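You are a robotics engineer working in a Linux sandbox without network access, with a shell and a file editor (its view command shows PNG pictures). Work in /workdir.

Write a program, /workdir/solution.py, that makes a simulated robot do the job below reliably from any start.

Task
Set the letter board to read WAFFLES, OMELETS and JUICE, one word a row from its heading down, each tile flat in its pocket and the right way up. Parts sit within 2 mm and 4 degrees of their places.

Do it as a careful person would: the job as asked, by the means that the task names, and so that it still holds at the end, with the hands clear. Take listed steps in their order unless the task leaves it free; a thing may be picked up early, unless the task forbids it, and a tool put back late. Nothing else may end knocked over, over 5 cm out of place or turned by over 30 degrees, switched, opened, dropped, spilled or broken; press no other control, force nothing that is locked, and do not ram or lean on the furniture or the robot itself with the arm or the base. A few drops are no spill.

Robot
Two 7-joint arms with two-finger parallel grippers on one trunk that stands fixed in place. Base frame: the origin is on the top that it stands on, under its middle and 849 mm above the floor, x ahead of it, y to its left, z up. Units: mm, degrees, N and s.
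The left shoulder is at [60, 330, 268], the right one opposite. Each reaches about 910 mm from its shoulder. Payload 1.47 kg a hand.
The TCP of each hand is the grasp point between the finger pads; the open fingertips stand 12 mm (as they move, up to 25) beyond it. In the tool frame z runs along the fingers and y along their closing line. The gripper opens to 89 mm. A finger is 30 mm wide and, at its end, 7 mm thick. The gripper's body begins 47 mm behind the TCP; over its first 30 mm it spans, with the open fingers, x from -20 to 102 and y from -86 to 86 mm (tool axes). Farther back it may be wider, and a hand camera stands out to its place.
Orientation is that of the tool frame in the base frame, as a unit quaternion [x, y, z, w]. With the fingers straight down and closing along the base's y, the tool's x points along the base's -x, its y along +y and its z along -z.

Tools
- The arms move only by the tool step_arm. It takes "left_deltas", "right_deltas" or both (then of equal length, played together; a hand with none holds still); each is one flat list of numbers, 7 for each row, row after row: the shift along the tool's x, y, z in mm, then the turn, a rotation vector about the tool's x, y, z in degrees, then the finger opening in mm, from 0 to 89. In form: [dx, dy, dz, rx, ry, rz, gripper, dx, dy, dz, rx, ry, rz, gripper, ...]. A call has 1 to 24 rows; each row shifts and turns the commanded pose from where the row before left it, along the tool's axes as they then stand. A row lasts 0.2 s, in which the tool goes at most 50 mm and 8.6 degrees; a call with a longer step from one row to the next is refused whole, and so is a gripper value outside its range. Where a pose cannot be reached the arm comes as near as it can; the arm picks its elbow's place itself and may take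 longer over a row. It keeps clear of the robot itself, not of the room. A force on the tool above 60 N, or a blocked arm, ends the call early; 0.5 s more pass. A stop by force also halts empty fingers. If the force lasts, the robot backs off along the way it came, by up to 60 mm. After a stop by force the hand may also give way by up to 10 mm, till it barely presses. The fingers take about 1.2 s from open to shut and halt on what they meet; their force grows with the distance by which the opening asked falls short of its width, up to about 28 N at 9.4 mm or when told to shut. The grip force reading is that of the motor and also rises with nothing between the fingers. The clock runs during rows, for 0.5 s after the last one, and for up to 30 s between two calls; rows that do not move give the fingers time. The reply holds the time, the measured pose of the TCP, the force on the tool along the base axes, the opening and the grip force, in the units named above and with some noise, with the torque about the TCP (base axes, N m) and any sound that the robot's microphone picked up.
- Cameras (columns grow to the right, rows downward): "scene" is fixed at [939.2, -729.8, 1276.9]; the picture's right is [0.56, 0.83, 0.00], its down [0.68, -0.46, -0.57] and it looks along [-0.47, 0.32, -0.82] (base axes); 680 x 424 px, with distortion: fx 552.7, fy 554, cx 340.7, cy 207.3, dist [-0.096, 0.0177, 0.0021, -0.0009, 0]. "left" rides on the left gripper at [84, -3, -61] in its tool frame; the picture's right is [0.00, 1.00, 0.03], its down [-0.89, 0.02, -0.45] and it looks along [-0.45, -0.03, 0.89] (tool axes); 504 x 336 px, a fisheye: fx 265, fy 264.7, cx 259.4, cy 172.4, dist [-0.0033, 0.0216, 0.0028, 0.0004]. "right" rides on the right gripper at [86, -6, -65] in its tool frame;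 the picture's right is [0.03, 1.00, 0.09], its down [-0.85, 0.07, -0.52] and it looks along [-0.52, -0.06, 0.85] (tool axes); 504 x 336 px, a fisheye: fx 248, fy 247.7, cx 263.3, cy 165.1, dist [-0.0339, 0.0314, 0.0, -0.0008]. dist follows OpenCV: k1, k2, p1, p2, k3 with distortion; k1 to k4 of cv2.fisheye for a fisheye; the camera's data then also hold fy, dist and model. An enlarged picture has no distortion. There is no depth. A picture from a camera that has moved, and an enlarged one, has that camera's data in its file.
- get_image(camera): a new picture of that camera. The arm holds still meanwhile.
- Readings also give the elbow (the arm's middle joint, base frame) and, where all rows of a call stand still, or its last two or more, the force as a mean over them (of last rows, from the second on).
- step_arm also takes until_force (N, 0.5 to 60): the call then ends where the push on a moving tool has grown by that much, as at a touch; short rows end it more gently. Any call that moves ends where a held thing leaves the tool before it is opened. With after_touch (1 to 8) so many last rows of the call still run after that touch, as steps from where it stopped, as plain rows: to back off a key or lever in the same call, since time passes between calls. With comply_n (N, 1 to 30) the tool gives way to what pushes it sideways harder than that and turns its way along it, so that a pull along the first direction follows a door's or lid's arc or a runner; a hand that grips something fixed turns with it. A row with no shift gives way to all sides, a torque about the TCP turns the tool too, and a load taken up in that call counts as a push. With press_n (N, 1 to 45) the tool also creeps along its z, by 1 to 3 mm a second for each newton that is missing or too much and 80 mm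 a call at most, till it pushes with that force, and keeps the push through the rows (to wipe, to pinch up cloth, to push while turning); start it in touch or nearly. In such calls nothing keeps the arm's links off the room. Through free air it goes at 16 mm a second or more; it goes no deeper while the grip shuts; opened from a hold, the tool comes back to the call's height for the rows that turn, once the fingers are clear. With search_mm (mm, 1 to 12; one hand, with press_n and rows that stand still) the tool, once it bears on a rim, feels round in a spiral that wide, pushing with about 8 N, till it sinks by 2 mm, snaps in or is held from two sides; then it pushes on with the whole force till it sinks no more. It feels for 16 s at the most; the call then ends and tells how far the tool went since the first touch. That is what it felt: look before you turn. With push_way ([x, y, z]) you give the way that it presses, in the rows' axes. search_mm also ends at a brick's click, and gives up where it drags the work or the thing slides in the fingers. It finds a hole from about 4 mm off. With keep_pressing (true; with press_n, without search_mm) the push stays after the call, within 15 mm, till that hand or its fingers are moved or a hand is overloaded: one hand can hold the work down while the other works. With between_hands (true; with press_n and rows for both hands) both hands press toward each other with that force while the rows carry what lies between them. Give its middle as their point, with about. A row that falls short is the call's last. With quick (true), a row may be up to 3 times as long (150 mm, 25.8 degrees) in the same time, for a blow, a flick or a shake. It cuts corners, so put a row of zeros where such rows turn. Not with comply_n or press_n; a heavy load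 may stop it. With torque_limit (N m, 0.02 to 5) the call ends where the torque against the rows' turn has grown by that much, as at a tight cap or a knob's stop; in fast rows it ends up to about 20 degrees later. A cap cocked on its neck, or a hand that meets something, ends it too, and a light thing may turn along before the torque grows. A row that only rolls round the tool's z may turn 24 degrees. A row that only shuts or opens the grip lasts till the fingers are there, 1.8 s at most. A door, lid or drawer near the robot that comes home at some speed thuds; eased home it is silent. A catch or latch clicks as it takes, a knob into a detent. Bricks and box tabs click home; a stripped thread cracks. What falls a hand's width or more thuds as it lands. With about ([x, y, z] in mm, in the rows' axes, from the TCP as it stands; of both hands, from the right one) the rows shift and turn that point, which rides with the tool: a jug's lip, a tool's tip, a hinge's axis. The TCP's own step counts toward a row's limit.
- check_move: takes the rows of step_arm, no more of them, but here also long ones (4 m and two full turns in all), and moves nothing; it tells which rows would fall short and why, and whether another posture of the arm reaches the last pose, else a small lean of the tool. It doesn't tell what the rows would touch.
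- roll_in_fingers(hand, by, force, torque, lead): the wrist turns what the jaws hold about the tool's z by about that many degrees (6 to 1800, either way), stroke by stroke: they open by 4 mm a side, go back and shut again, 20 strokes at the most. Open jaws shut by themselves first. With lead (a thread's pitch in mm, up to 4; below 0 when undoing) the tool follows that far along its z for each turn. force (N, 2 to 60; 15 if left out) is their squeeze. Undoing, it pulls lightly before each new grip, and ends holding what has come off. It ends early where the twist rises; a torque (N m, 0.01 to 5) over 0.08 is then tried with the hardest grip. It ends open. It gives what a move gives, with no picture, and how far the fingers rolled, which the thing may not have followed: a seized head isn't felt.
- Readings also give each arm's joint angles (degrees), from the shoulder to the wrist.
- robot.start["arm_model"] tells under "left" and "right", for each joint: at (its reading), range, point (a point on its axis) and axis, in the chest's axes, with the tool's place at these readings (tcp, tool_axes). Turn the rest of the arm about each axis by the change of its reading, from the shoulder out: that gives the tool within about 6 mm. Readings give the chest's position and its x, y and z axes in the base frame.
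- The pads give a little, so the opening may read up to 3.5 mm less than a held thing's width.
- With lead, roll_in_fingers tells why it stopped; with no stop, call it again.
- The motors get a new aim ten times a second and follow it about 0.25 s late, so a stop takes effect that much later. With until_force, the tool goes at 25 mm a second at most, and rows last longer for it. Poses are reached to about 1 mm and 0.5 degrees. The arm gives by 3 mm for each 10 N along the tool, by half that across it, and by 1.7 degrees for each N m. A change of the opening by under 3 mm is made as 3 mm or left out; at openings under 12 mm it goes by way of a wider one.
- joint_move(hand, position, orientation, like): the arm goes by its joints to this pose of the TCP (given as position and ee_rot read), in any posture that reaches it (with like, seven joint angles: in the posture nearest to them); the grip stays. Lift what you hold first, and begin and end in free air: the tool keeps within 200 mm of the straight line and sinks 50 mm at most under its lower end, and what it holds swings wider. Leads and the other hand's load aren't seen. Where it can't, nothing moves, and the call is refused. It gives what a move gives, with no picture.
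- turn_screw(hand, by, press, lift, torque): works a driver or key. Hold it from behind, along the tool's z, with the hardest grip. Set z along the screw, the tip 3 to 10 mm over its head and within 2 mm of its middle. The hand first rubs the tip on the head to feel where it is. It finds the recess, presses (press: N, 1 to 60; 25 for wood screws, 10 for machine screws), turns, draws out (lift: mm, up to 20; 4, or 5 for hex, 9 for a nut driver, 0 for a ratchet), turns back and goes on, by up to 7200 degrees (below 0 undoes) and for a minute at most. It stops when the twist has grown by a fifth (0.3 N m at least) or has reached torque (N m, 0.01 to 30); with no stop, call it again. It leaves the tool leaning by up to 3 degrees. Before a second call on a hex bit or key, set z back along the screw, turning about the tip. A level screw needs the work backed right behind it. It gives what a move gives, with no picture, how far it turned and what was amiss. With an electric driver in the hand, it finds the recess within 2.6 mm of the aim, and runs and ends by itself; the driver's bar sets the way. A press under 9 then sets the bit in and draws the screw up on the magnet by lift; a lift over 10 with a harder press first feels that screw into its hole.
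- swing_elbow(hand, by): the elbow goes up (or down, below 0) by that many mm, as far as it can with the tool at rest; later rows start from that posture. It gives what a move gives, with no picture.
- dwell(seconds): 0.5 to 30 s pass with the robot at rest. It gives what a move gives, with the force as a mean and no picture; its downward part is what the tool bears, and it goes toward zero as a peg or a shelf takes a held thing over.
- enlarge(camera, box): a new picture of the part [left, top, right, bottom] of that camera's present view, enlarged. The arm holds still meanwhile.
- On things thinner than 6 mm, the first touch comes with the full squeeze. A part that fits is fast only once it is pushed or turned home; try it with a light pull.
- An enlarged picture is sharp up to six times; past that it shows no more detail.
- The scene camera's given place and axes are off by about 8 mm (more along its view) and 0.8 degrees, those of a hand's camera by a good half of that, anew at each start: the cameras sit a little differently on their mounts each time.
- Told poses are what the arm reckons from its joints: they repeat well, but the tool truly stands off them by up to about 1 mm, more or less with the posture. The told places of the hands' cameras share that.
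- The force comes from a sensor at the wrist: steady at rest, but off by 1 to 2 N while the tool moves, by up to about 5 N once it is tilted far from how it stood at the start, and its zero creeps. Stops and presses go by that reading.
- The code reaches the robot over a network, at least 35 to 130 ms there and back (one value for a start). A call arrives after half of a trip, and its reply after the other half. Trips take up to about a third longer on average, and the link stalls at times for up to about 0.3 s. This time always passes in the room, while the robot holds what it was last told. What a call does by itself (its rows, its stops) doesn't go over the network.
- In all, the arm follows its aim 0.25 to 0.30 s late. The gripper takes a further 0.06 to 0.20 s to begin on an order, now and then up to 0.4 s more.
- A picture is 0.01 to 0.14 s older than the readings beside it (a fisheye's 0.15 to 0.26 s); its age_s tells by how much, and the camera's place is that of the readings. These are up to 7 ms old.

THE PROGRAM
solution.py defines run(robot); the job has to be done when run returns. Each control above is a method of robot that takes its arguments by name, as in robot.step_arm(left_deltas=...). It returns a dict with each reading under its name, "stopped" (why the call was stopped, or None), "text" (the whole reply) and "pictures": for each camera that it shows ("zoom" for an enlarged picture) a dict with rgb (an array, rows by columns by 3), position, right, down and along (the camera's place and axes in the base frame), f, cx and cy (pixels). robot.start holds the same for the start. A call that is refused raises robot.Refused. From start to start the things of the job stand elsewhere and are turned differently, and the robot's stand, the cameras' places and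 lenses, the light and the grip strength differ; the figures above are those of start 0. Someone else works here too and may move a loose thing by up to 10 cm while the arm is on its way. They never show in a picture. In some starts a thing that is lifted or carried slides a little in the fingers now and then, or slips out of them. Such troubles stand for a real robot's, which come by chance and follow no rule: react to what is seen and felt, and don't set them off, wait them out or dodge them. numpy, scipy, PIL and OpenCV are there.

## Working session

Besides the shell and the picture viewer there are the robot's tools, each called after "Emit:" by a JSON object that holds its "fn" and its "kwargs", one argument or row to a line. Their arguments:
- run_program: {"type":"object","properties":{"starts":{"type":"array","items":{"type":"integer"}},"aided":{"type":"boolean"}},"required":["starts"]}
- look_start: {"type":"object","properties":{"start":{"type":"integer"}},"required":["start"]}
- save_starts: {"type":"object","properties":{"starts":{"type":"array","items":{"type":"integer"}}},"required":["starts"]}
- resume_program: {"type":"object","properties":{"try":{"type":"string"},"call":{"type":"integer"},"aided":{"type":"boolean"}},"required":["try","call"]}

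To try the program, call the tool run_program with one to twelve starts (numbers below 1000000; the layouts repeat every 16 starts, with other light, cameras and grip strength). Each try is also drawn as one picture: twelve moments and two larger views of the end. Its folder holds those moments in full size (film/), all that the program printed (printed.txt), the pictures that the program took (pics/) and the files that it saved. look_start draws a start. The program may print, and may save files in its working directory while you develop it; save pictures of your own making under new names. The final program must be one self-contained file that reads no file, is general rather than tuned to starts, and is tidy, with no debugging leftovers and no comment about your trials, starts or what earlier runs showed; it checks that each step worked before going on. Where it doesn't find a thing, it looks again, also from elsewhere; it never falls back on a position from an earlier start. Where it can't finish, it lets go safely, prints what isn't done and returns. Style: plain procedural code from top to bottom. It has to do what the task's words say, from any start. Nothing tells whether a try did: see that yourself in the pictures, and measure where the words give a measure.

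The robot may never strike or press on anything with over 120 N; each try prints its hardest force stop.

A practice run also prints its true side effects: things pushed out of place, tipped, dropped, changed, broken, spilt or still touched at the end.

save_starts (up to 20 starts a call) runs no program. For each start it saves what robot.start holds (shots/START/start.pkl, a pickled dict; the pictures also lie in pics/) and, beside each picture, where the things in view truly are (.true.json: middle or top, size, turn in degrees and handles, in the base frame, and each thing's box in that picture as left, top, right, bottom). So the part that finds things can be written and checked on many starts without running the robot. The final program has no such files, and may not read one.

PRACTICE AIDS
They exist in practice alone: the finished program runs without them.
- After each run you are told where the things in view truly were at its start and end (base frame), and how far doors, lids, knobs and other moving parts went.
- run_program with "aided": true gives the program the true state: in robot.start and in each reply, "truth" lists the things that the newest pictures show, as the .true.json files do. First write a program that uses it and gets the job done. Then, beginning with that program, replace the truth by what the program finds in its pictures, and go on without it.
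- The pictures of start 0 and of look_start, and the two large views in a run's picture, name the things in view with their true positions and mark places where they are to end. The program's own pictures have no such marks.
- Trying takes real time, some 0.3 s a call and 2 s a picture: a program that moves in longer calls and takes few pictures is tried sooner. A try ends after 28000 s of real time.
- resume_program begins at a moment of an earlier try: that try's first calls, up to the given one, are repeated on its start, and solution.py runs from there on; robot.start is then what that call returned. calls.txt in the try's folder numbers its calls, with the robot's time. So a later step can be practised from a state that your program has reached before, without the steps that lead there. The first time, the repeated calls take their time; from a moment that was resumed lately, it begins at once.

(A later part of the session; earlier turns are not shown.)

Emit:
{"fn": "run_program", "kwargs": {
  "starts": [1,2,5,6,9,10,12,13,14,19,24,27],
  "aided": true
}}

```text
start 1: the program ran to its end; ended at 84 s after 129 calls; force stops 0; side effects: none; picture: runs/009_start1/film.png
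truly, at the start (base frame, mm): letter board middle [368.0, -51.0, 0.0], turned 99.0 degrees; letter tile middle [171.0, -261.0, -2.0], turned -127.0 degrees; letter tile middle [381.0, -392.0, -2.0], turned 170.0 degrees; letter tile middle [624.0, 151.0, -2.0], turned -120.0 degrees; letter tile middle [640.0, -343.0, -2.0], turned -75.0 degrees; letter tile middle [466.0, -263.0, -2.0], turned -74.0 degrees; letter tile middle [459.0, 313.0, -2.0], turned -76.0 degrees; letter tile middle [106.0, 238.0, -2.0], turned -104.0 degrees; letter tile middle [196.0, 200.0, -2.0], turned 23.0 degrees; letter tile middle [438.0, 459.0, -2.0], turned 102.0 degrees; letter tile middle [363.0, -297.0, -2.0], turned 122.0 degrees; letter tile middle [546.0, -327.0, -2.0], turned -158.0 degrees; letter tile middle [254.0, 335.0, -2.0], turned -61.0 degrees; letter tile middle [609.0, -260.0, -2.0], turned 27.0 degrees; letter tile middle [163.0, -7.0, -2.0], turned -175.0 degrees; letter tile middle [472.0, 220.0, -2.0], turned 98.0 degrees
truly, at the end (base frame, mm): letter board middle [368.0, -51.0, 0.0], turned 99.0 degrees; letter tile middle [171.0, -261.0, -2.0], turned -127.0 degrees; letter tile middle [381.0, -392.0, -2.0], turned 170.0 degrees; letter tile middle [624.0, 151.0, -2.0], turned -120.0 degrees; letter tile middle [640.0, -343.0, -2.0], turned -75.0 degrees; letter tile middle [466.0, -263.0, -2.0], turned -74.0 degrees; letter tile middle [459.0, 313.0, -2.0], turned -76.0 degrees; letter tile middle [106.0, 238.0, -2.0], turned -104.0 degrees; letter tile middle [196.0, 200.0, -2.0], turned 23.0 degrees; letter tile middle [438.0, 459.0, -2.0], turned 102.0 degrees; letter tile middle [363.0, -297.0, -2.0], turned 122.0 degrees; letter tile middle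 [546.0, -327.0, -2.0], turned -158.0 degrees; letter tile middle [254.0, 335.0, -2.0], turned -61.0 degrees; letter tile middle [609.0, -260.0, -2.0], turned 27.0 degrees; letter tile middle [163.0, -7.0, -2.0], turned -175.0 degrees; letter tile middle [472.0, 220.0, -2.0], turned 98.0 degrees
[-34.4, -13.1, -0.6, 100.8, 0.1, 92.2, 0.1] [-34.8, -13.0, -0.2, 100.7, -0.1, 92.4, 0.2]
167.17606735229492

start 2: the program ran to its end; ended at 87 s after 129 calls; force stops 0; side effects: none; picture: runs/009_start2/film.png
truly, at the start (base frame, mm): letter board middle [379.0, 217.0, 3.0], turned -101.0 degrees; letter tile middle [133.0, 460.0, 2.0], turned -51.0 degrees; letter tile middle [191.0, -44.0, 2.0], turned 68.0 degrees; letter tile middle [107.0, 143.0, 2.0], turned -21.0 degrees; letter tile middle [492.0, -37.0, 2.0], turned -89.0 degrees; letter tile middle [106.0, 40.0, 2.0], turned 72.0 degrees; letter tile middle [442.0, 500.0, 2.0], turned -2.0 degrees; letter tile middle [215.0, 442.0, 2.0], turned -75.0 degrees; letter tile middle [577.0, 281.0, 2.0], turned -22.0 degrees; letter tile middle [308.0, -162.0, 2.0], turned 35.0 degrees; letter tile middle [312.0, 542.0, 2.0], turned -13.0 degrees; letter tile middle [447.0, -127.0, 2.0], turned -119.0 degrees; letter tile middle [251.0, -212.0, 2.0], turned -86.0 degrees; letter tile middle [338.0, 438.0, 2.0], turned 167.0 degrees; letter tile middle [385.0, 523.0, 2.0], turned 2.0 degrees; letter tile middle [300.0, -9.0, 2.0], turned -35.0 degrees
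truly, at the end (base frame, mm): letter board middle [379.0, 217.0, 3.0], turned -101.0 degrees; letter tile middle [133.0, 460.0, 2.0], turned -51.0 degrees; letter tile middle [191.0, -44.0, 2.0], turned 68.0 degrees; letter tile middle [107.0, 143.0, 2.0], turned -21.0 degrees; letter tile middle [492.0, -37.0, 2.0], turned -89.0 degrees; letter tile middle [106.0, 40.0, 2.0], turned 72.0 degrees; letter tile middle [442.0, 500.0, 2.0], turned -2.0 degrees; letter tile middle [215.0, 442.0, 2.0], turned -75.0 degrees; letter tile middle [577.0, 281.0, 2.0], turned -22.0 degrees; letter tile middle [308.0, -162.0, 2.0], turned 35.0 degrees; letter tile middle [312.0, 542.0, 2.0], turned -13.0 degrees; letter tile middle [447.0, -127.0, 2.0], turned -119.0 degrees; letter tile middle [251.0, -212.0, 2.0], turned -86.0 degrees; letter tile middle [338.0, 438.0, 2.0], turned 167.0 degrees; letter tile middle [385.0, 523.0, 2.0], turned 2.0 degrees; letter tile middle [300.0, -9.0, 2.0], turned -35.0 degrees
[-34.5, -12.9, -0.4, 100.4, 0.0, 92.6, 0.0] [-33.1, -12.9, -1.6, 100.6, -0.4, 92.6, 0.5]
166.468647480011

start 5: the program ran to its end; ended at 84 s after 129 calls; force stops 0; side effects: none; picture: runs/009_start5/film.png
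truly, at the start (base frame, mm): letter board middle [278.0, -21.0, 1.0], turned 83.0 degrees; letter tile middle [346.0, -290.0, 0.0], turned -29.0 degrees; letter tile middle [654.0, -275.0, 0.0], turned -70.0 degrees; letter tile middle [234.0, -265.0, 0.0], turned -13.0 degrees; letter tile middle [213.0, -335.0, 0.0], turned -119.0 degrees; letter tile middle [292.0, 358.0, 0.0], turned -50.0 degrees; letter tile middle [478.0, 273.0, 0.0], turned -51.0 degrees; letter tile middle [408.0, -344.0, 0.0], turned -43.0 degrees; letter tile middle [286.0, 196.0, 0.0], turned 153.0 degrees; letter tile middle [381.0, -235.0, 0.0], turned 105.0 degrees; letter tile middle [312.0, -228.0, 0.0], turned 108.0 degrees; letter tile middle [157.0, -260.0, 0.0], turned 172.0 degrees; letter tile middle [451.0, -148.0, 0.0], turned -14.0 degrees; letter tile middle [321.0, 268.0, 0.0], turned -153.0 degrees; letter tile middle [444.0, 442.0, 0.0], turned -146.0 degrees; letter tile middle [185.0, 331.0, 0.0], turned 63.0 degrees
truly, at the end (base frame, mm): letter board middle [278.0, -21.0, 1.0], turned 83.0 degrees; letter tile middle [346.0, -290.0, 0.0], turned -29.0 degrees; letter tile middle [654.0, -275.0, 0.0], turned -70.0 degrees; letter tile middle [234.0, -265.0, 0.0], turned -13.0 degrees; letter tile middle [213.0, -335.0, 0.0], turned -119.0 degrees; letter tile middle [292.0, 358.0, 0.0], turned -50.0 degrees; letter tile middle [478.0, 273.0, 0.0], turned -51.0 degrees; letter tile middle [408.0, -344.0, 0.0], turned -43.0 degrees; letter tile middle [286.0, 196.0, 0.0], turned 153.0 degrees; letter tile middle [381.0, -235.0, 0.0], turned 105.0 degrees; letter tile middle [312.0, -228.0, 0.0], turned 108.0 degrees; letter tile middle [157.0, -260.0,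 0.0], turned 172.0 degrees; letter tile middle [451.0, -148.0, 0.0], turned -14.0 degrees; letter tile middle [321.0, 268.0, 0.0], turned -153.0 degrees; letter tile middle [444.0, 442.0, 0.0], turned -146.0 degrees; letter tile middle [185.0, 331.0, 0.0], turned 63.0 degrees
[-33.6, -13.0, -1.3, 100.7, -0.1, 92.4, 0.3] [-33.1, -13.0, -1.6, 100.7, -0.4, 92.3, 0.3]
161.47979044914246

start 6: the program ran to its end; ended at 87 s after 129 calls; force stops 0; side effects: none; picture: runs/009_start6/film.png
truly, at the start (base frame, mm): letter board middle [367.0, -32.0, 2.0], turned 89.0 degrees; letter tile middle [355.0, -410.0, 0.0], turned -134.0 degrees; letter tile middle [423.0, 252.0, 0.0], turned -173.0 degrees; letter tile middle [609.0, -125.0, 0.0], turned 133.0 degrees; letter tile middle [502.0, 177.0, 0.0], turned 124.0 degrees; letter tile middle [375.0, -258.0, 0.0], turned -80.0 degrees; letter tile middle [232.0, -289.0, 0.0], turned 169.0 degrees; letter tile middle [183.0, 156.0, 0.0], turned -107.0 degrees; letter tile middle [534.0, 411.0, 0.0], turned 152.0 degrees; letter tile middle [370.0, -344.0, 0.0], turned 25.0 degrees; letter tile middle [516.0, 317.0, 0.0], turned -88.0 degrees; letter tile middle [487.0, -289.0, 0.0], turned -20.0 degrees; letter tile middle [500.0, 247.0, 0.0], turned 7.0 degrees; letter tile middle [564.0, -427.0, 0.0], turned -35.0 degrees; letter tile middle [247.0, 239.0, 0.0], turned 127.0 degrees; letter tile middle [460.0, -358.0, 0.0], turned 165.0 degrees
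truly, at the end (base frame, mm): letter board middle [367.0, -32.0, 2.0], turned 89.0 degrees; letter tile middle [355.0, -410.0, 0.0], turned -134.0 degrees; letter tile middle [423.0, 252.0, 0.0], turned -173.0 degrees; letter tile middle [609.0, -125.0, 0.0], turned 133.0 degrees; letter tile middle [502.0, 177.0, 0.0], turned 124.0 degrees; letter tile middle [375.0, -258.0, 0.0], turned -80.0 degrees; letter tile middle [232.0, -289.0, 0.0], turned 169.0 degrees; letter tile middle [183.0, 156.0, 0.0], turned -107.0 degrees; letter tile middle [534.0, 411.0, 0.0], turned 152.0 degrees; letter tile middle [370.0, -344.0, 0.0], turned 25.0 degrees; letter tile middle [516.0, 317.0, 0.0], turned -88.0 degrees; letter tile middle [487.0, -289.0, 0.0], turned -20.0 degrees; letter tile middle [500.0, 247.0, 0.0], turned 7.0 degrees; letter tile middle [564.0, -427.0, 0.0], turned -35.0 degrees; letter tile middle [247.0, 239.0, 0.0], turned 127.0 degrees; letter tile middle [460.0, -358.0, 0.0], turned 165.0 degrees
[-34.1, -12.9, -0.8, 100.5, -0.1, 92.5, 0.1] [-34.4, -13.0, -0.7, 100.7, 0.0, 92.4, -0.2]
174.43277764320374

start 9: the program ran to its end; ended at 87 s after 129 calls; force stops 0; side effects: none; picture: runs/009_start9/film.png
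truly, at the start (base frame, mm): letter board middle [328.0, -18.0, 6.0], turned 91.0 degrees; letter tile middle [318.0, 188.0, 5.0], turned -160.0 degrees; letter tile middle [552.0, -180.0, 5.0], turned -149.0 degrees; letter tile middle [218.0, 193.0, 5.0], turned 114.0 degrees; letter tile middle [203.0, -226.0, 5.0], turned 166.0 degrees; letter tile middle [261.0, 360.0, 5.0], turned 101.0 degrees; letter tile middle [540.0, -316.0, 5.0], turned -168.0 degrees; letter tile middle [359.0, 240.0, 5.0], turned 179.0 degrees; letter tile middle [283.0, -292.0, 5.0], turned 0.0 degrees; letter tile middle [578.0, 376.0, 5.0], turned 116.0 degrees; letter tile middle [394.0, -311.0, 5.0], turned -89.0 degrees; letter tile middle [100.0, -233.0, 5.0], turned -120.0 degrees; letter tile middle [518.0, 234.0, 5.0], turned -18.0 degrees; letter tile middle [557.0, -255.0, 5.0], turned 105.0 degrees; letter tile middle [571.0, 140.0, 5.0], turned 102.0 degrees; letter tile middle [279.0, -360.0, 5.0], turned 158.0 degrees
truly, at the end (base frame, mm): letter board middle [328.0, -18.0, 6.0], turned 91.0 degrees; letter tile middle [318.0, 188.0, 5.0], turned -160.0 degrees; letter tile middle [552.0, -180.0, 5.0], turned -149.0 degrees; letter tile middle [218.0, 193.0, 5.0], turned 114.0 degrees; letter tile middle [203.0, -226.0, 5.0], turned 166.0 degrees; letter tile middle [261.0, 360.0, 5.0], turned 101.0 degrees; letter tile middle [540.0, -316.0, 5.0], turned -168.0 degrees; letter tile middle [359.0, 240.0, 5.0], turned 179.0 degrees; letter tile middle [283.0, -292.0, 5.0], turned 0.0 degrees; letter tile middle [578.0, 376.0, 5.0], turned 116.0 degrees; letter tile middle [394.0, -311.0, 5.0], turned -89.0 degrees; letter tile middle [100.0, -233.0, 5.0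], turned -120.0 degrees; letter tile middle [518.0, 234.0, 5.0], turned -18.0 degrees; letter tile middle [557.0, -255.0, 5.0], turned 105.0 degrees; letter tile middle [571.0, 140.0, 5.0], turned 102.0 degrees; letter tile middle [279.0, -360.0, 5.0], turned 158.0 degrees
[-33.2, -13.1, -1.5, 100.8, -0.3, 92.3, 0.3] [-34.7, -12.9, -0.3, 100.5, -0.1, 92.5, -0.1]
168.26764583587646

start 10: the program ran to its end; ended at 63 s after 116 calls; force stops 0; side effects: none; picture: runs/009_start10/film.png
truly, at the start (base frame, mm): letter board middle [315.0, 397.0, 5.0], turned -78.0 degrees; letter tile middle [213.0, 662.0, 4.0], turned -170.0 degrees; letter tile middle [123.0, 444.0, 4.0], turned -150.0 degrees; letter tile middle [548.0, 242.0, 4.0], turned -58.0 degrees; letter tile middle [111.0, 564.0, 4.0], turned -26.0 degrees; letter tile middle [344.0, 160.0, 4.0], turned 90.0 degrees; letter tile middle [286.0, 601.0, 4.0], turned -55.0 degrees; letter tile middle [48.0, 591.0, 4.0], turned -54.0 degrees; letter tile middle [108.0, 244.0, 4.0], turned -155.0 degrees; letter tile middle [366.0, 599.0, 4.0], turned 0.0 degrees; letter tile middle [114.0, 682.0, 4.0], turned -152.0 degrees; letter tile middle [504.0, 318.0, 4.0], turned -44.0 degrees; letter tile middle [417.0, 196.0, 4.0], turned -70.0 degrees; letter tile middle [231.0, 109.0, 4.0], turned -75.0 degrees; letter tile middle [173.0, 596.0, 4.0], turned -58.0 degrees; letter tile middle [289.0, 665.0, 4.0], turned 166.0 degrees
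truly, at the end (base frame, mm): letter board middle [315.0, 397.0, 5.0], turned -78.0 degrees; letter tile middle [213.0, 662.0, 4.0], turned -170.0 degrees; letter tile middle [123.0, 444.0, 4.0], turned -150.0 degrees; letter tile middle [548.0, 242.0, 4.0], turned -58.0 degrees; letter tile middle [111.0, 564.0, 4.0], turned -26.0 degrees; letter tile middle [344.0, 160.0, 4.0], turned 90.0 degrees; letter tile middle [286.0, 601.0, 4.0], turned -55.0 degrees; letter tile middle [48.0, 591.0, 4.0], turned -54.0 degrees; letter tile middle [108.0, 244.0, 4.0], turned -155.0 degrees; letter tile middle [366.0, 599.0, 4.0], turned 0.0 degrees; letter tile middle [114.0, 682.0, 4.0], turned -152.0 degrees; letter tile middle [504.0, 318.0, 4.0], turned -44.0 degrees; letter tile middle [417.0, 196.0, 4.0], turned -70.0 degrees; letter tile middle [231.0, 109.0, 4.0], turned -75.0 degrees; letter tile middle [173.0, 596.0, 4.0], turned -58.0 degrees; letter tile middle [289.0, 665.0, 4.0], turned 166.0 degrees
[-36.4, -13.1, 1.2, 100.7, 0.2, 92.3, -0.2] [-31.9, -12.9, -2.7, 100.5, -0.5, 92.6, 0.5]
137.5535728931427

start 12: the program ran to its end; ended at 95 s after 129 calls; force stops 0; side effects: none; picture: runs/009_start12/film.png
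truly, at the start (base frame, mm): letter board middle [368.0, 22.0, 2.0], turned 95.0 degrees; letter tile middle [280.0, -186.0, 1.0], turned 177.0 degrees; letter tile middle [81.0, -169.0, 1.0], turned 65.0 degrees; letter tile middle [569.0, -43.0, 1.0], turned 98.0 degrees; letter tile middle [451.0, 249.0, 1.0], turned 81.0 degrees; letter tile middle [538.0, -316.0, 1.0], turned 112.0 degrees; letter tile middle [433.0, -214.0, 1.0], turned -174.0 degrees; letter tile middle [576.0, 117.0, 1.0], turned -122.0 degrees; letter tile middle [344.0, -307.0, 1.0], turned -154.0 degrees; letter tile middle [147.0, 202.0, 1.0], turned 93.0 degrees; letter tile middle [422.0, -316.0, 1.0], turned -11.0 degrees; letter tile middle [187.0, 108.0, 1.0], turned -69.0 degrees; letter tile middle [551.0, 268.0, 1.0], turned -35.0 degrees; letter tile middle [332.0, -237.0, 1.0], turned 166.0 degrees; letter tile middle [499.0, -268.0, 1.0], turned -101.0 degrees; letter tile middle [283.0, 220.0, 1.0], turned -81.0 degrees
truly, at the end (base frame, mm): letter board middle [368.0, 22.0, 2.0], turned 95.0 degrees; letter tile middle [280.0, -186.0, 1.0], turned 177.0 degrees; letter tile middle [81.0, -169.0, 1.0], turned 65.0 degrees; letter tile middle [569.0, -43.0, 1.0], turned 98.0 degrees; letter tile middle [451.0, 249.0, 1.0], turned 81.0 degrees; letter tile middle [538.0, -316.0, 1.0], turned 112.0 degrees; letter tile middle [433.0, -214.0, 1.0], turned -174.0 degrees; letter tile middle [576.0, 117.0, 1.0], turned -122.0 degrees; letter tile middle [344.0, -307.0, 1.0], turned -154.0 degrees; letter tile middle [147.0, 202.0, 1.0], turned 93.0 degrees; letter tile middle [422.0, -316.0, 1.0], turned -11.0 degrees; letter tile middle [187.0, 108.0, 1.0], turned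 -69.0 degrees; letter tile middle [551.0, 268.0, 1.0], turned -35.0 degrees; letter tile middle [332.0, -237.0, 1.0], turned 166.0 degrees; letter tile middle [499.0, -268.0, 1.0], turned -101.0 degrees; letter tile middle [283.0, 220.0, 1.0], turned -81.0 degrees
[-36.3, -13.2, 1.0, 100.8, 0.3, 92.2, -0.3] [-35.6, -13.1, 0.4, 100.7, 0.1, 92.4, -0.2]
177.28040051460266

start 13: the program ran to its end; ended at 86 s after 129 calls; force stops 0; side effects: none; picture: runs/009_start13/film.png
truly, at the start (base frame, mm): letter board middle [337.0, -31.0, 4.0], turned -94.0 degrees; letter tile middle [311.0, 273.0, 3.0], turned 99.0 degrees; letter tile middle [237.0, 302.0, 3.0], turned 22.0 degrees; letter tile middle [520.0, 186.0, 3.0], turned -147.0 degrees; letter tile middle [213.0, -278.0, 3.0], turned -64.0 degrees; letter tile middle [266.0, -361.0, 3.0], turned 82.0 degrees; letter tile middle [344.0, -302.0, 3.0], turned -3.0 degrees; letter tile middle [322.0, -229.0, 3.0], turned 84.0 degrees; letter tile middle [176.0, 161.0, 3.0], turned -28.0 degrees; letter tile middle [523.0, -304.0, 3.0], turned -66.0 degrees; letter tile middle [485.0, 353.0, 3.0], turned 165.0 degrees; letter tile middle [389.0, 225.0, 3.0], turned -176.0 degrees; letter tile middle [442.0, 255.0, 3.0], turned 53.0 degrees; letter tile middle [394.0, -228.0, 3.0], turned -98.0 degrees; letter tile middle [109.0, -425.0, 3.0], turned -39.0 degrees; letter tile middle [339.0, 215.0, 3.0], turned 165.0 degrees
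truly, at the end (base frame, mm): letter board middle [337.0, -31.0, 4.0], turned -94.0 degrees; letter tile middle [311.0, 273.0, 3.0], turned 99.0 degrees; letter tile middle [237.0, 302.0, 3.0], turned 22.0 degrees; letter tile middle [520.0, 186.0, 3.0], turned -147.0 degrees; letter tile middle [213.0, -278.0, 3.0], turned -64.0 degrees; letter tile middle [266.0, -361.0, 3.0], turned 82.0 degrees; letter tile middle [344.0, -302.0, 3.0], turned -3.0 degrees; letter tile middle [322.0, -229.0, 3.0], turned 84.0 degrees; letter tile middle [176.0, 161.0, 3.0], turned -28.0 degrees; letter tile middle [523.0, -304.0, 3.0], turned -66.0 degrees; letter tile middle [485.0, 353.0, 3.0], turned 165.0 degrees; letter tile middle [389.0, 225.0, 3.0], turned -176.0 degrees; letter tile middle [442.0, 255.0, 3.0], turned 53.0 degrees; letter tile middle [394.0, -228.0, 3.0], turned -98.0 degrees; letter tile middle [109.0, -425.0, 3.0], turned -39.0 degrees; letter tile middle [339.0, 215.0, 3.0], turned 165.0 degrees
[-34.4, -13.0, -0.5, 100.6, -0.3, 92.4, 0.0] [-34.7, -12.9, -0.4, 100.5, 0.1, 92.5, -0.2]
173.95386290550232

start 14: the program ran to its end; ended at 84 s after 129 calls; force stops 0; side effects: none; picture: runs/009_start14/film.png
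truly, at the start (base frame, mm): letter board middle [339.0, 68.0, 4.0], turned 10.0 degrees; letter tile middle [563.0, -103.0, 3.0], turned 64.0 degrees; letter tile middle [133.0, -155.0, 3.0], turned -63.0 degrees; letter tile middle [627.0, 215.0, 3.0], turned 17.0 degrees; letter tile middle [744.0, 25.0, 3.0], turned -53.0 degrees; letter tile middle [109.0, -225.0, 3.0], turned 57.0 degrees; letter tile middle [140.0, 41.0, 3.0], turned 157.0 degrees; letter tile middle [641.0, -76.0, 3.0], turned 118.0 degrees; letter tile middle [296.0, -191.0, 3.0], turned 71.0 degrees; letter tile middle [558.0, -19.0, 3.0], turned 24.0 degrees; letter tile middle [283.0, -128.0, 3.0], turned -71.0 degrees; letter tile middle [544.0, 121.0, 3.0], turned -68.0 degrees; letter tile middle [91.0, -18.0, 3.0], turned 25.0 degrees; letter tile middle [380.0, 229.0, 3.0], turned 37.0 degrees; letter tile middle [634.0, 16.0, 3.0], turned 149.0 degrees; letter tile middle [6.0, -78.0, 3.0], turned 91.0 degrees
truly, at the end (base frame, mm): letter board middle [339.0, 68.0, 4.0], turned 10.0 degrees; letter tile middle [563.0, -103.0, 3.0], turned 64.0 degrees; letter tile middle [133.0, -155.0, 3.0], turned -63.0 degrees; letter tile middle [627.0, 215.0, 3.0], turned 17.0 degrees; letter tile middle [744.0, 25.0, 3.0], turned -53.0 degrees; letter tile middle [109.0, -225.0, 3.0], turned 57.0 degrees; letter tile middle [140.0, 41.0, 3.0], turned 157.0 degrees; letter tile middle [641.0, -76.0, 3.0], turned 118.0 degrees; letter tile middle [296.0, -191.0, 3.0], turned 71.0 degrees; letter tile middle [558.0, -19.0, 3.0], turned 24.0 degrees; letter tile middle [283.0, -128.0, 3.0], turned -71.0 degrees; letter tile middle [544.0, 121.0, 3.0], turned -68.0 degrees; letter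 tile middle [91.0, -18.0, 3.0], turned 25.0 degrees; letter tile middle [380.0, 229.0, 3.0], turned 37.0 degrees; letter tile middle [634.0, 16.0, 3.0], turned 149.0 degrees; letter tile middle [6.0, -78.0, 3.0], turned 91.0 degrees
[-34.7, -13.2, -0.4, 100.9, 0.2, 92.1, -0.3] [-35.6, -13.1, 0.3, 100.8, 0.4, 92.3, -0.2]
184.24384140968323

start 19: the program ran to its end; ended at 83 s after 129 calls; force stops 0; side effects: none; picture: runs/009_start19/film.png
truly, at the start (base frame, mm): letter board middle [399.0, 1.0, 6.0], turned 90.0 degrees; letter tile middle [526.0, -408.0, 4.0], turned 83.0 degrees; letter tile middle [422.0, 348.0, 4.0], turned -146.0 degrees; letter tile middle [683.0, -245.0, 4.0], turned 83.0 degrees; letter tile middle [354.0, 433.0, 4.0], turned 11.0 degrees; letter tile middle [294.0, 304.0, 4.0], turned -64.0 degrees; letter tile middle [386.0, -211.0, 4.0], turned 93.0 degrees; letter tile middle [402.0, 227.0, 4.0], turned -54.0 degrees; letter tile middle [384.0, -387.0, 4.0], turned -144.0 degrees; letter tile middle [269.0, -266.0, 4.0], turned -78.0 degrees; letter tile middle [622.0, 320.0, 4.0], turned 142.0 degrees; letter tile middle [555.0, -280.0, 4.0], turned -79.0 degrees; letter tile middle [220.0, 198.0, 4.0], turned 53.0 degrees; letter tile middle [401.0, -299.0, 4.0], turned 8.0 degrees; letter tile middle [465.0, -232.0, 4.0], turned -27.0 degrees; letter tile middle [535.0, 313.0, 4.0], turned 46.0 degrees
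truly, at the end (base frame, mm): letter board middle [399.0, 1.0, 6.0], turned 90.0 degrees; letter tile middle [526.0, -408.0, 4.0], turned 83.0 degrees; letter tile middle [422.0, 348.0, 4.0], turned -146.0 degrees; letter tile middle [683.0, -245.0, 4.0], turned 83.0 degrees; letter tile middle [354.0, 433.0, 4.0], turned 11.0 degrees; letter tile middle [294.0, 304.0, 4.0], turned -64.0 degrees; letter tile middle [386.0, -211.0, 4.0], turned 93.0 degrees; letter tile middle [402.0, 227.0, 4.0], turned -54.0 degrees; letter tile middle [384.0, -387.0, 4.0], turned -144.0 degrees; letter tile middle [269.0, -266.0, 4.0], turned -78.0 degrees; letter tile middle [622.0, 320.0, 4.0], turned 142.0 degrees; letter tile middle [555.0, -280.0, 4.0], turned -79.0 degrees; letter tile middle [220.0, 198.0, 4.0], turned 53.0 degrees; letter tile middle [401.0, -299.0, 4.0], turned 8.0 degrees; letter tile middle [465.0, -232.0, 4.0], turned -27.0 degrees; letter tile middle [535.0, 313.0, 4.0], turned 46.0 degrees
[-36.4, -13.1, 1.1, 100.7, 0.4, 92.3, -0.3] [-34.9, -12.9, -0.2, 100.6, 0.0, 92.5, 0.2]
152.48274493217468

start 24: the program ran to its end; ended at 89 s after 129 calls; force stops 0; side effects: none; picture: runs/009_start24/film.png
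truly, at the start (base frame, mm): letter board middle [369.0, 31.0, 6.0], turned -99.0 degrees; letter tile middle [341.0, 295.0, 5.0], turned -175.0 degrees; letter tile middle [202.0, -408.0, 5.0], turned 179.0 degrees; letter tile middle [219.0, 401.0, 5.0], turned -17.0 degrees; letter tile middle [288.0, -273.0, 5.0], turned 159.0 degrees; letter tile middle [628.0, 295.0, 5.0], turned 58.0 degrees; letter tile middle [175.0, -151.0, 5.0], turned -82.0 degrees; letter tile middle [420.0, 261.0, 5.0], turned 70.0 degrees; letter tile middle [376.0, 405.0, 5.0], turned 172.0 degrees; letter tile middle [214.0, -293.0, 5.0], turned 54.0 degrees; letter tile middle [604.0, 161.0, 5.0], turned 167.0 degrees; letter tile middle [459.0, 375.0, 5.0], turned -33.0 degrees; letter tile middle [231.0, -226.0, 5.0], turned -24.0 degrees; letter tile middle [465.0, 309.0, 5.0], turned 79.0 degrees; letter tile middle [563.0, -211.0, 5.0], turned -104.0 degrees; letter tile middle [442.0, -257.0, 5.0], turned 73.0 degrees
truly, at the end (base frame, mm): letter board middle [369.0, 31.0, 6.0], turned -99.0 degrees; letter tile middle [341.0, 295.0, 5.0], turned -175.0 degrees; letter tile middle [202.0, -408.0, 5.0], turned 179.0 degrees; letter tile middle [219.0, 401.0, 5.0], turned -17.0 degrees; letter tile middle [288.0, -273.0, 5.0], turned 159.0 degrees; letter tile middle [628.0, 295.0, 5.0], turned 58.0 degrees; letter tile middle [175.0, -151.0, 5.0], turned -82.0 degrees; letter tile middle [420.0, 261.0, 5.0], turned 70.0 degrees; letter tile middle [376.0, 405.0, 5.0], turned 172.0 degrees; letter tile middle [214.0, -293.0, 5.0], turned 54.0 degrees; letter tile middle [604.0, 161.0, 5.0], turned 167.0 degrees; letter tile middle [459.0, 375.0, 5.0], turned -33.0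 degrees; letter tile middle [231.0, -226.0, 5.0], turned -24.0 degrees; letter tile middle [465.0, 309.0, 5.0], turned 79.0 degrees; letter tile middle [563.0, -211.0, 5.0], turned -104.0 degrees; letter tile middle [442.0, -257.0, 5.0], turned 73.0 degrees
[-34.2, -13.4, -0.7, 101.2, -0.1, 92.0, 0.0] [-34.7, -13.1, -0.4, 100.9, 0.1, 92.2, -0.1]
167.9445436000824

start 27: the program ran to its end; ended at 90 s after 129 calls; force stops 0; side effects: none; picture: runs/009_start27/film.png
truly, at the start (base frame, mm): letter board middle [346.0, 30.0, 0.0], turned 96.0 degrees; letter tile middle [157.0, 86.0, -2.0], turned 139.0 degrees; letter tile middle [601.0, -273.0, -2.0], turned -119.0 degrees; letter tile middle [326.0, 247.0, -2.0], turned -66.0 degrees; letter tile middle [567.0, 112.0, -2.0], turned 157.0 degrees; letter tile middle [443.0, -197.0, -2.0], turned 178.0 degrees; letter tile middle [167.0, 202.0, -2.0], turned -161.0 degrees; letter tile middle [245.0, 240.0, -2.0], turned 156.0 degrees; letter tile middle [362.0, 340.0, -2.0], turned -43.0 degrees; letter tile middle [534.0, -241.0, -2.0], turned -118.0 degrees; letter tile middle [477.0, -260.0, -2.0], turned -166.0 degrees; letter tile middle [184.0, -101.0, -2.0], turned -175.0 degrees; letter tile middle [485.0, 404.0, -2.0], turned 63.0 degrees; letter tile middle [365.0, -205.0, -2.0], turned 110.0 degrees; letter tile middle [520.0, -171.0, -2.0], turned -3.0 degrees; letter tile middle [556.0, 320.0, -2.0], turned 50.0 degrees
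truly, at the end (base frame, mm): letter board middle [346.0, 30.0, 0.0], turned 96.0 degrees; letter tile middle [157.0, 86.0, -2.0], turned 139.0 degrees; letter tile middle [601.0, -273.0, -2.0], turned -119.0 degrees; letter tile middle [326.0, 247.0, -2.0], turned -66.0 degrees; letter tile middle [567.0, 112.0, -2.0], turned 157.0 degrees; letter tile middle [443.0, -197.0, -2.0], turned 178.0 degrees; letter tile middle [167.0, 202.0, -2.0], turned -161.0 degrees; letter tile middle [245.0, 240.0, -2.0], turned 156.0 degrees; letter tile middle [362.0, 340.0, -2.0], turned -43.0 degrees; letter tile middle [534.0, -241.0, -2.0], turned -118.0 degrees; letter tile middle [477.0, -260.0, -2.0], turned -166.0 degrees; letter tile middle [184.0, -101.0, -2.0], turned -175.0 degrees; letter tile middle [485.0, 404.0, -2.0], turned 63.0 degrees; letter tile middle [365.0, -205.0, -2.0], turned 110.0 degrees; letter tile middle [520.0, -171.0, -2.0], turned -3.0 degrees; letter tile middle [556.0, 320.0, -2.0], turned 50.0 degrees
[-35.2, -13.0, 0.2, 100.7, 0.0, 92.4, 0.0] [-34.4, -12.7, -0.6, 100.3, 0.0, 92.7, 0.2]
164.93195271492004
```

```bash
cd /workdir; ls runs
```

```text
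003_start3
004_start3
005_start3
006_start11
006_start3
006_start8
007_start3
008_start0
008_start15
008_start4
008_start7
009_start1
009_start10
009_start12
009_start13
009_start14
009_start19
009_start2
009_start24
009_start27
009_start5
009_start6
009_start9
```

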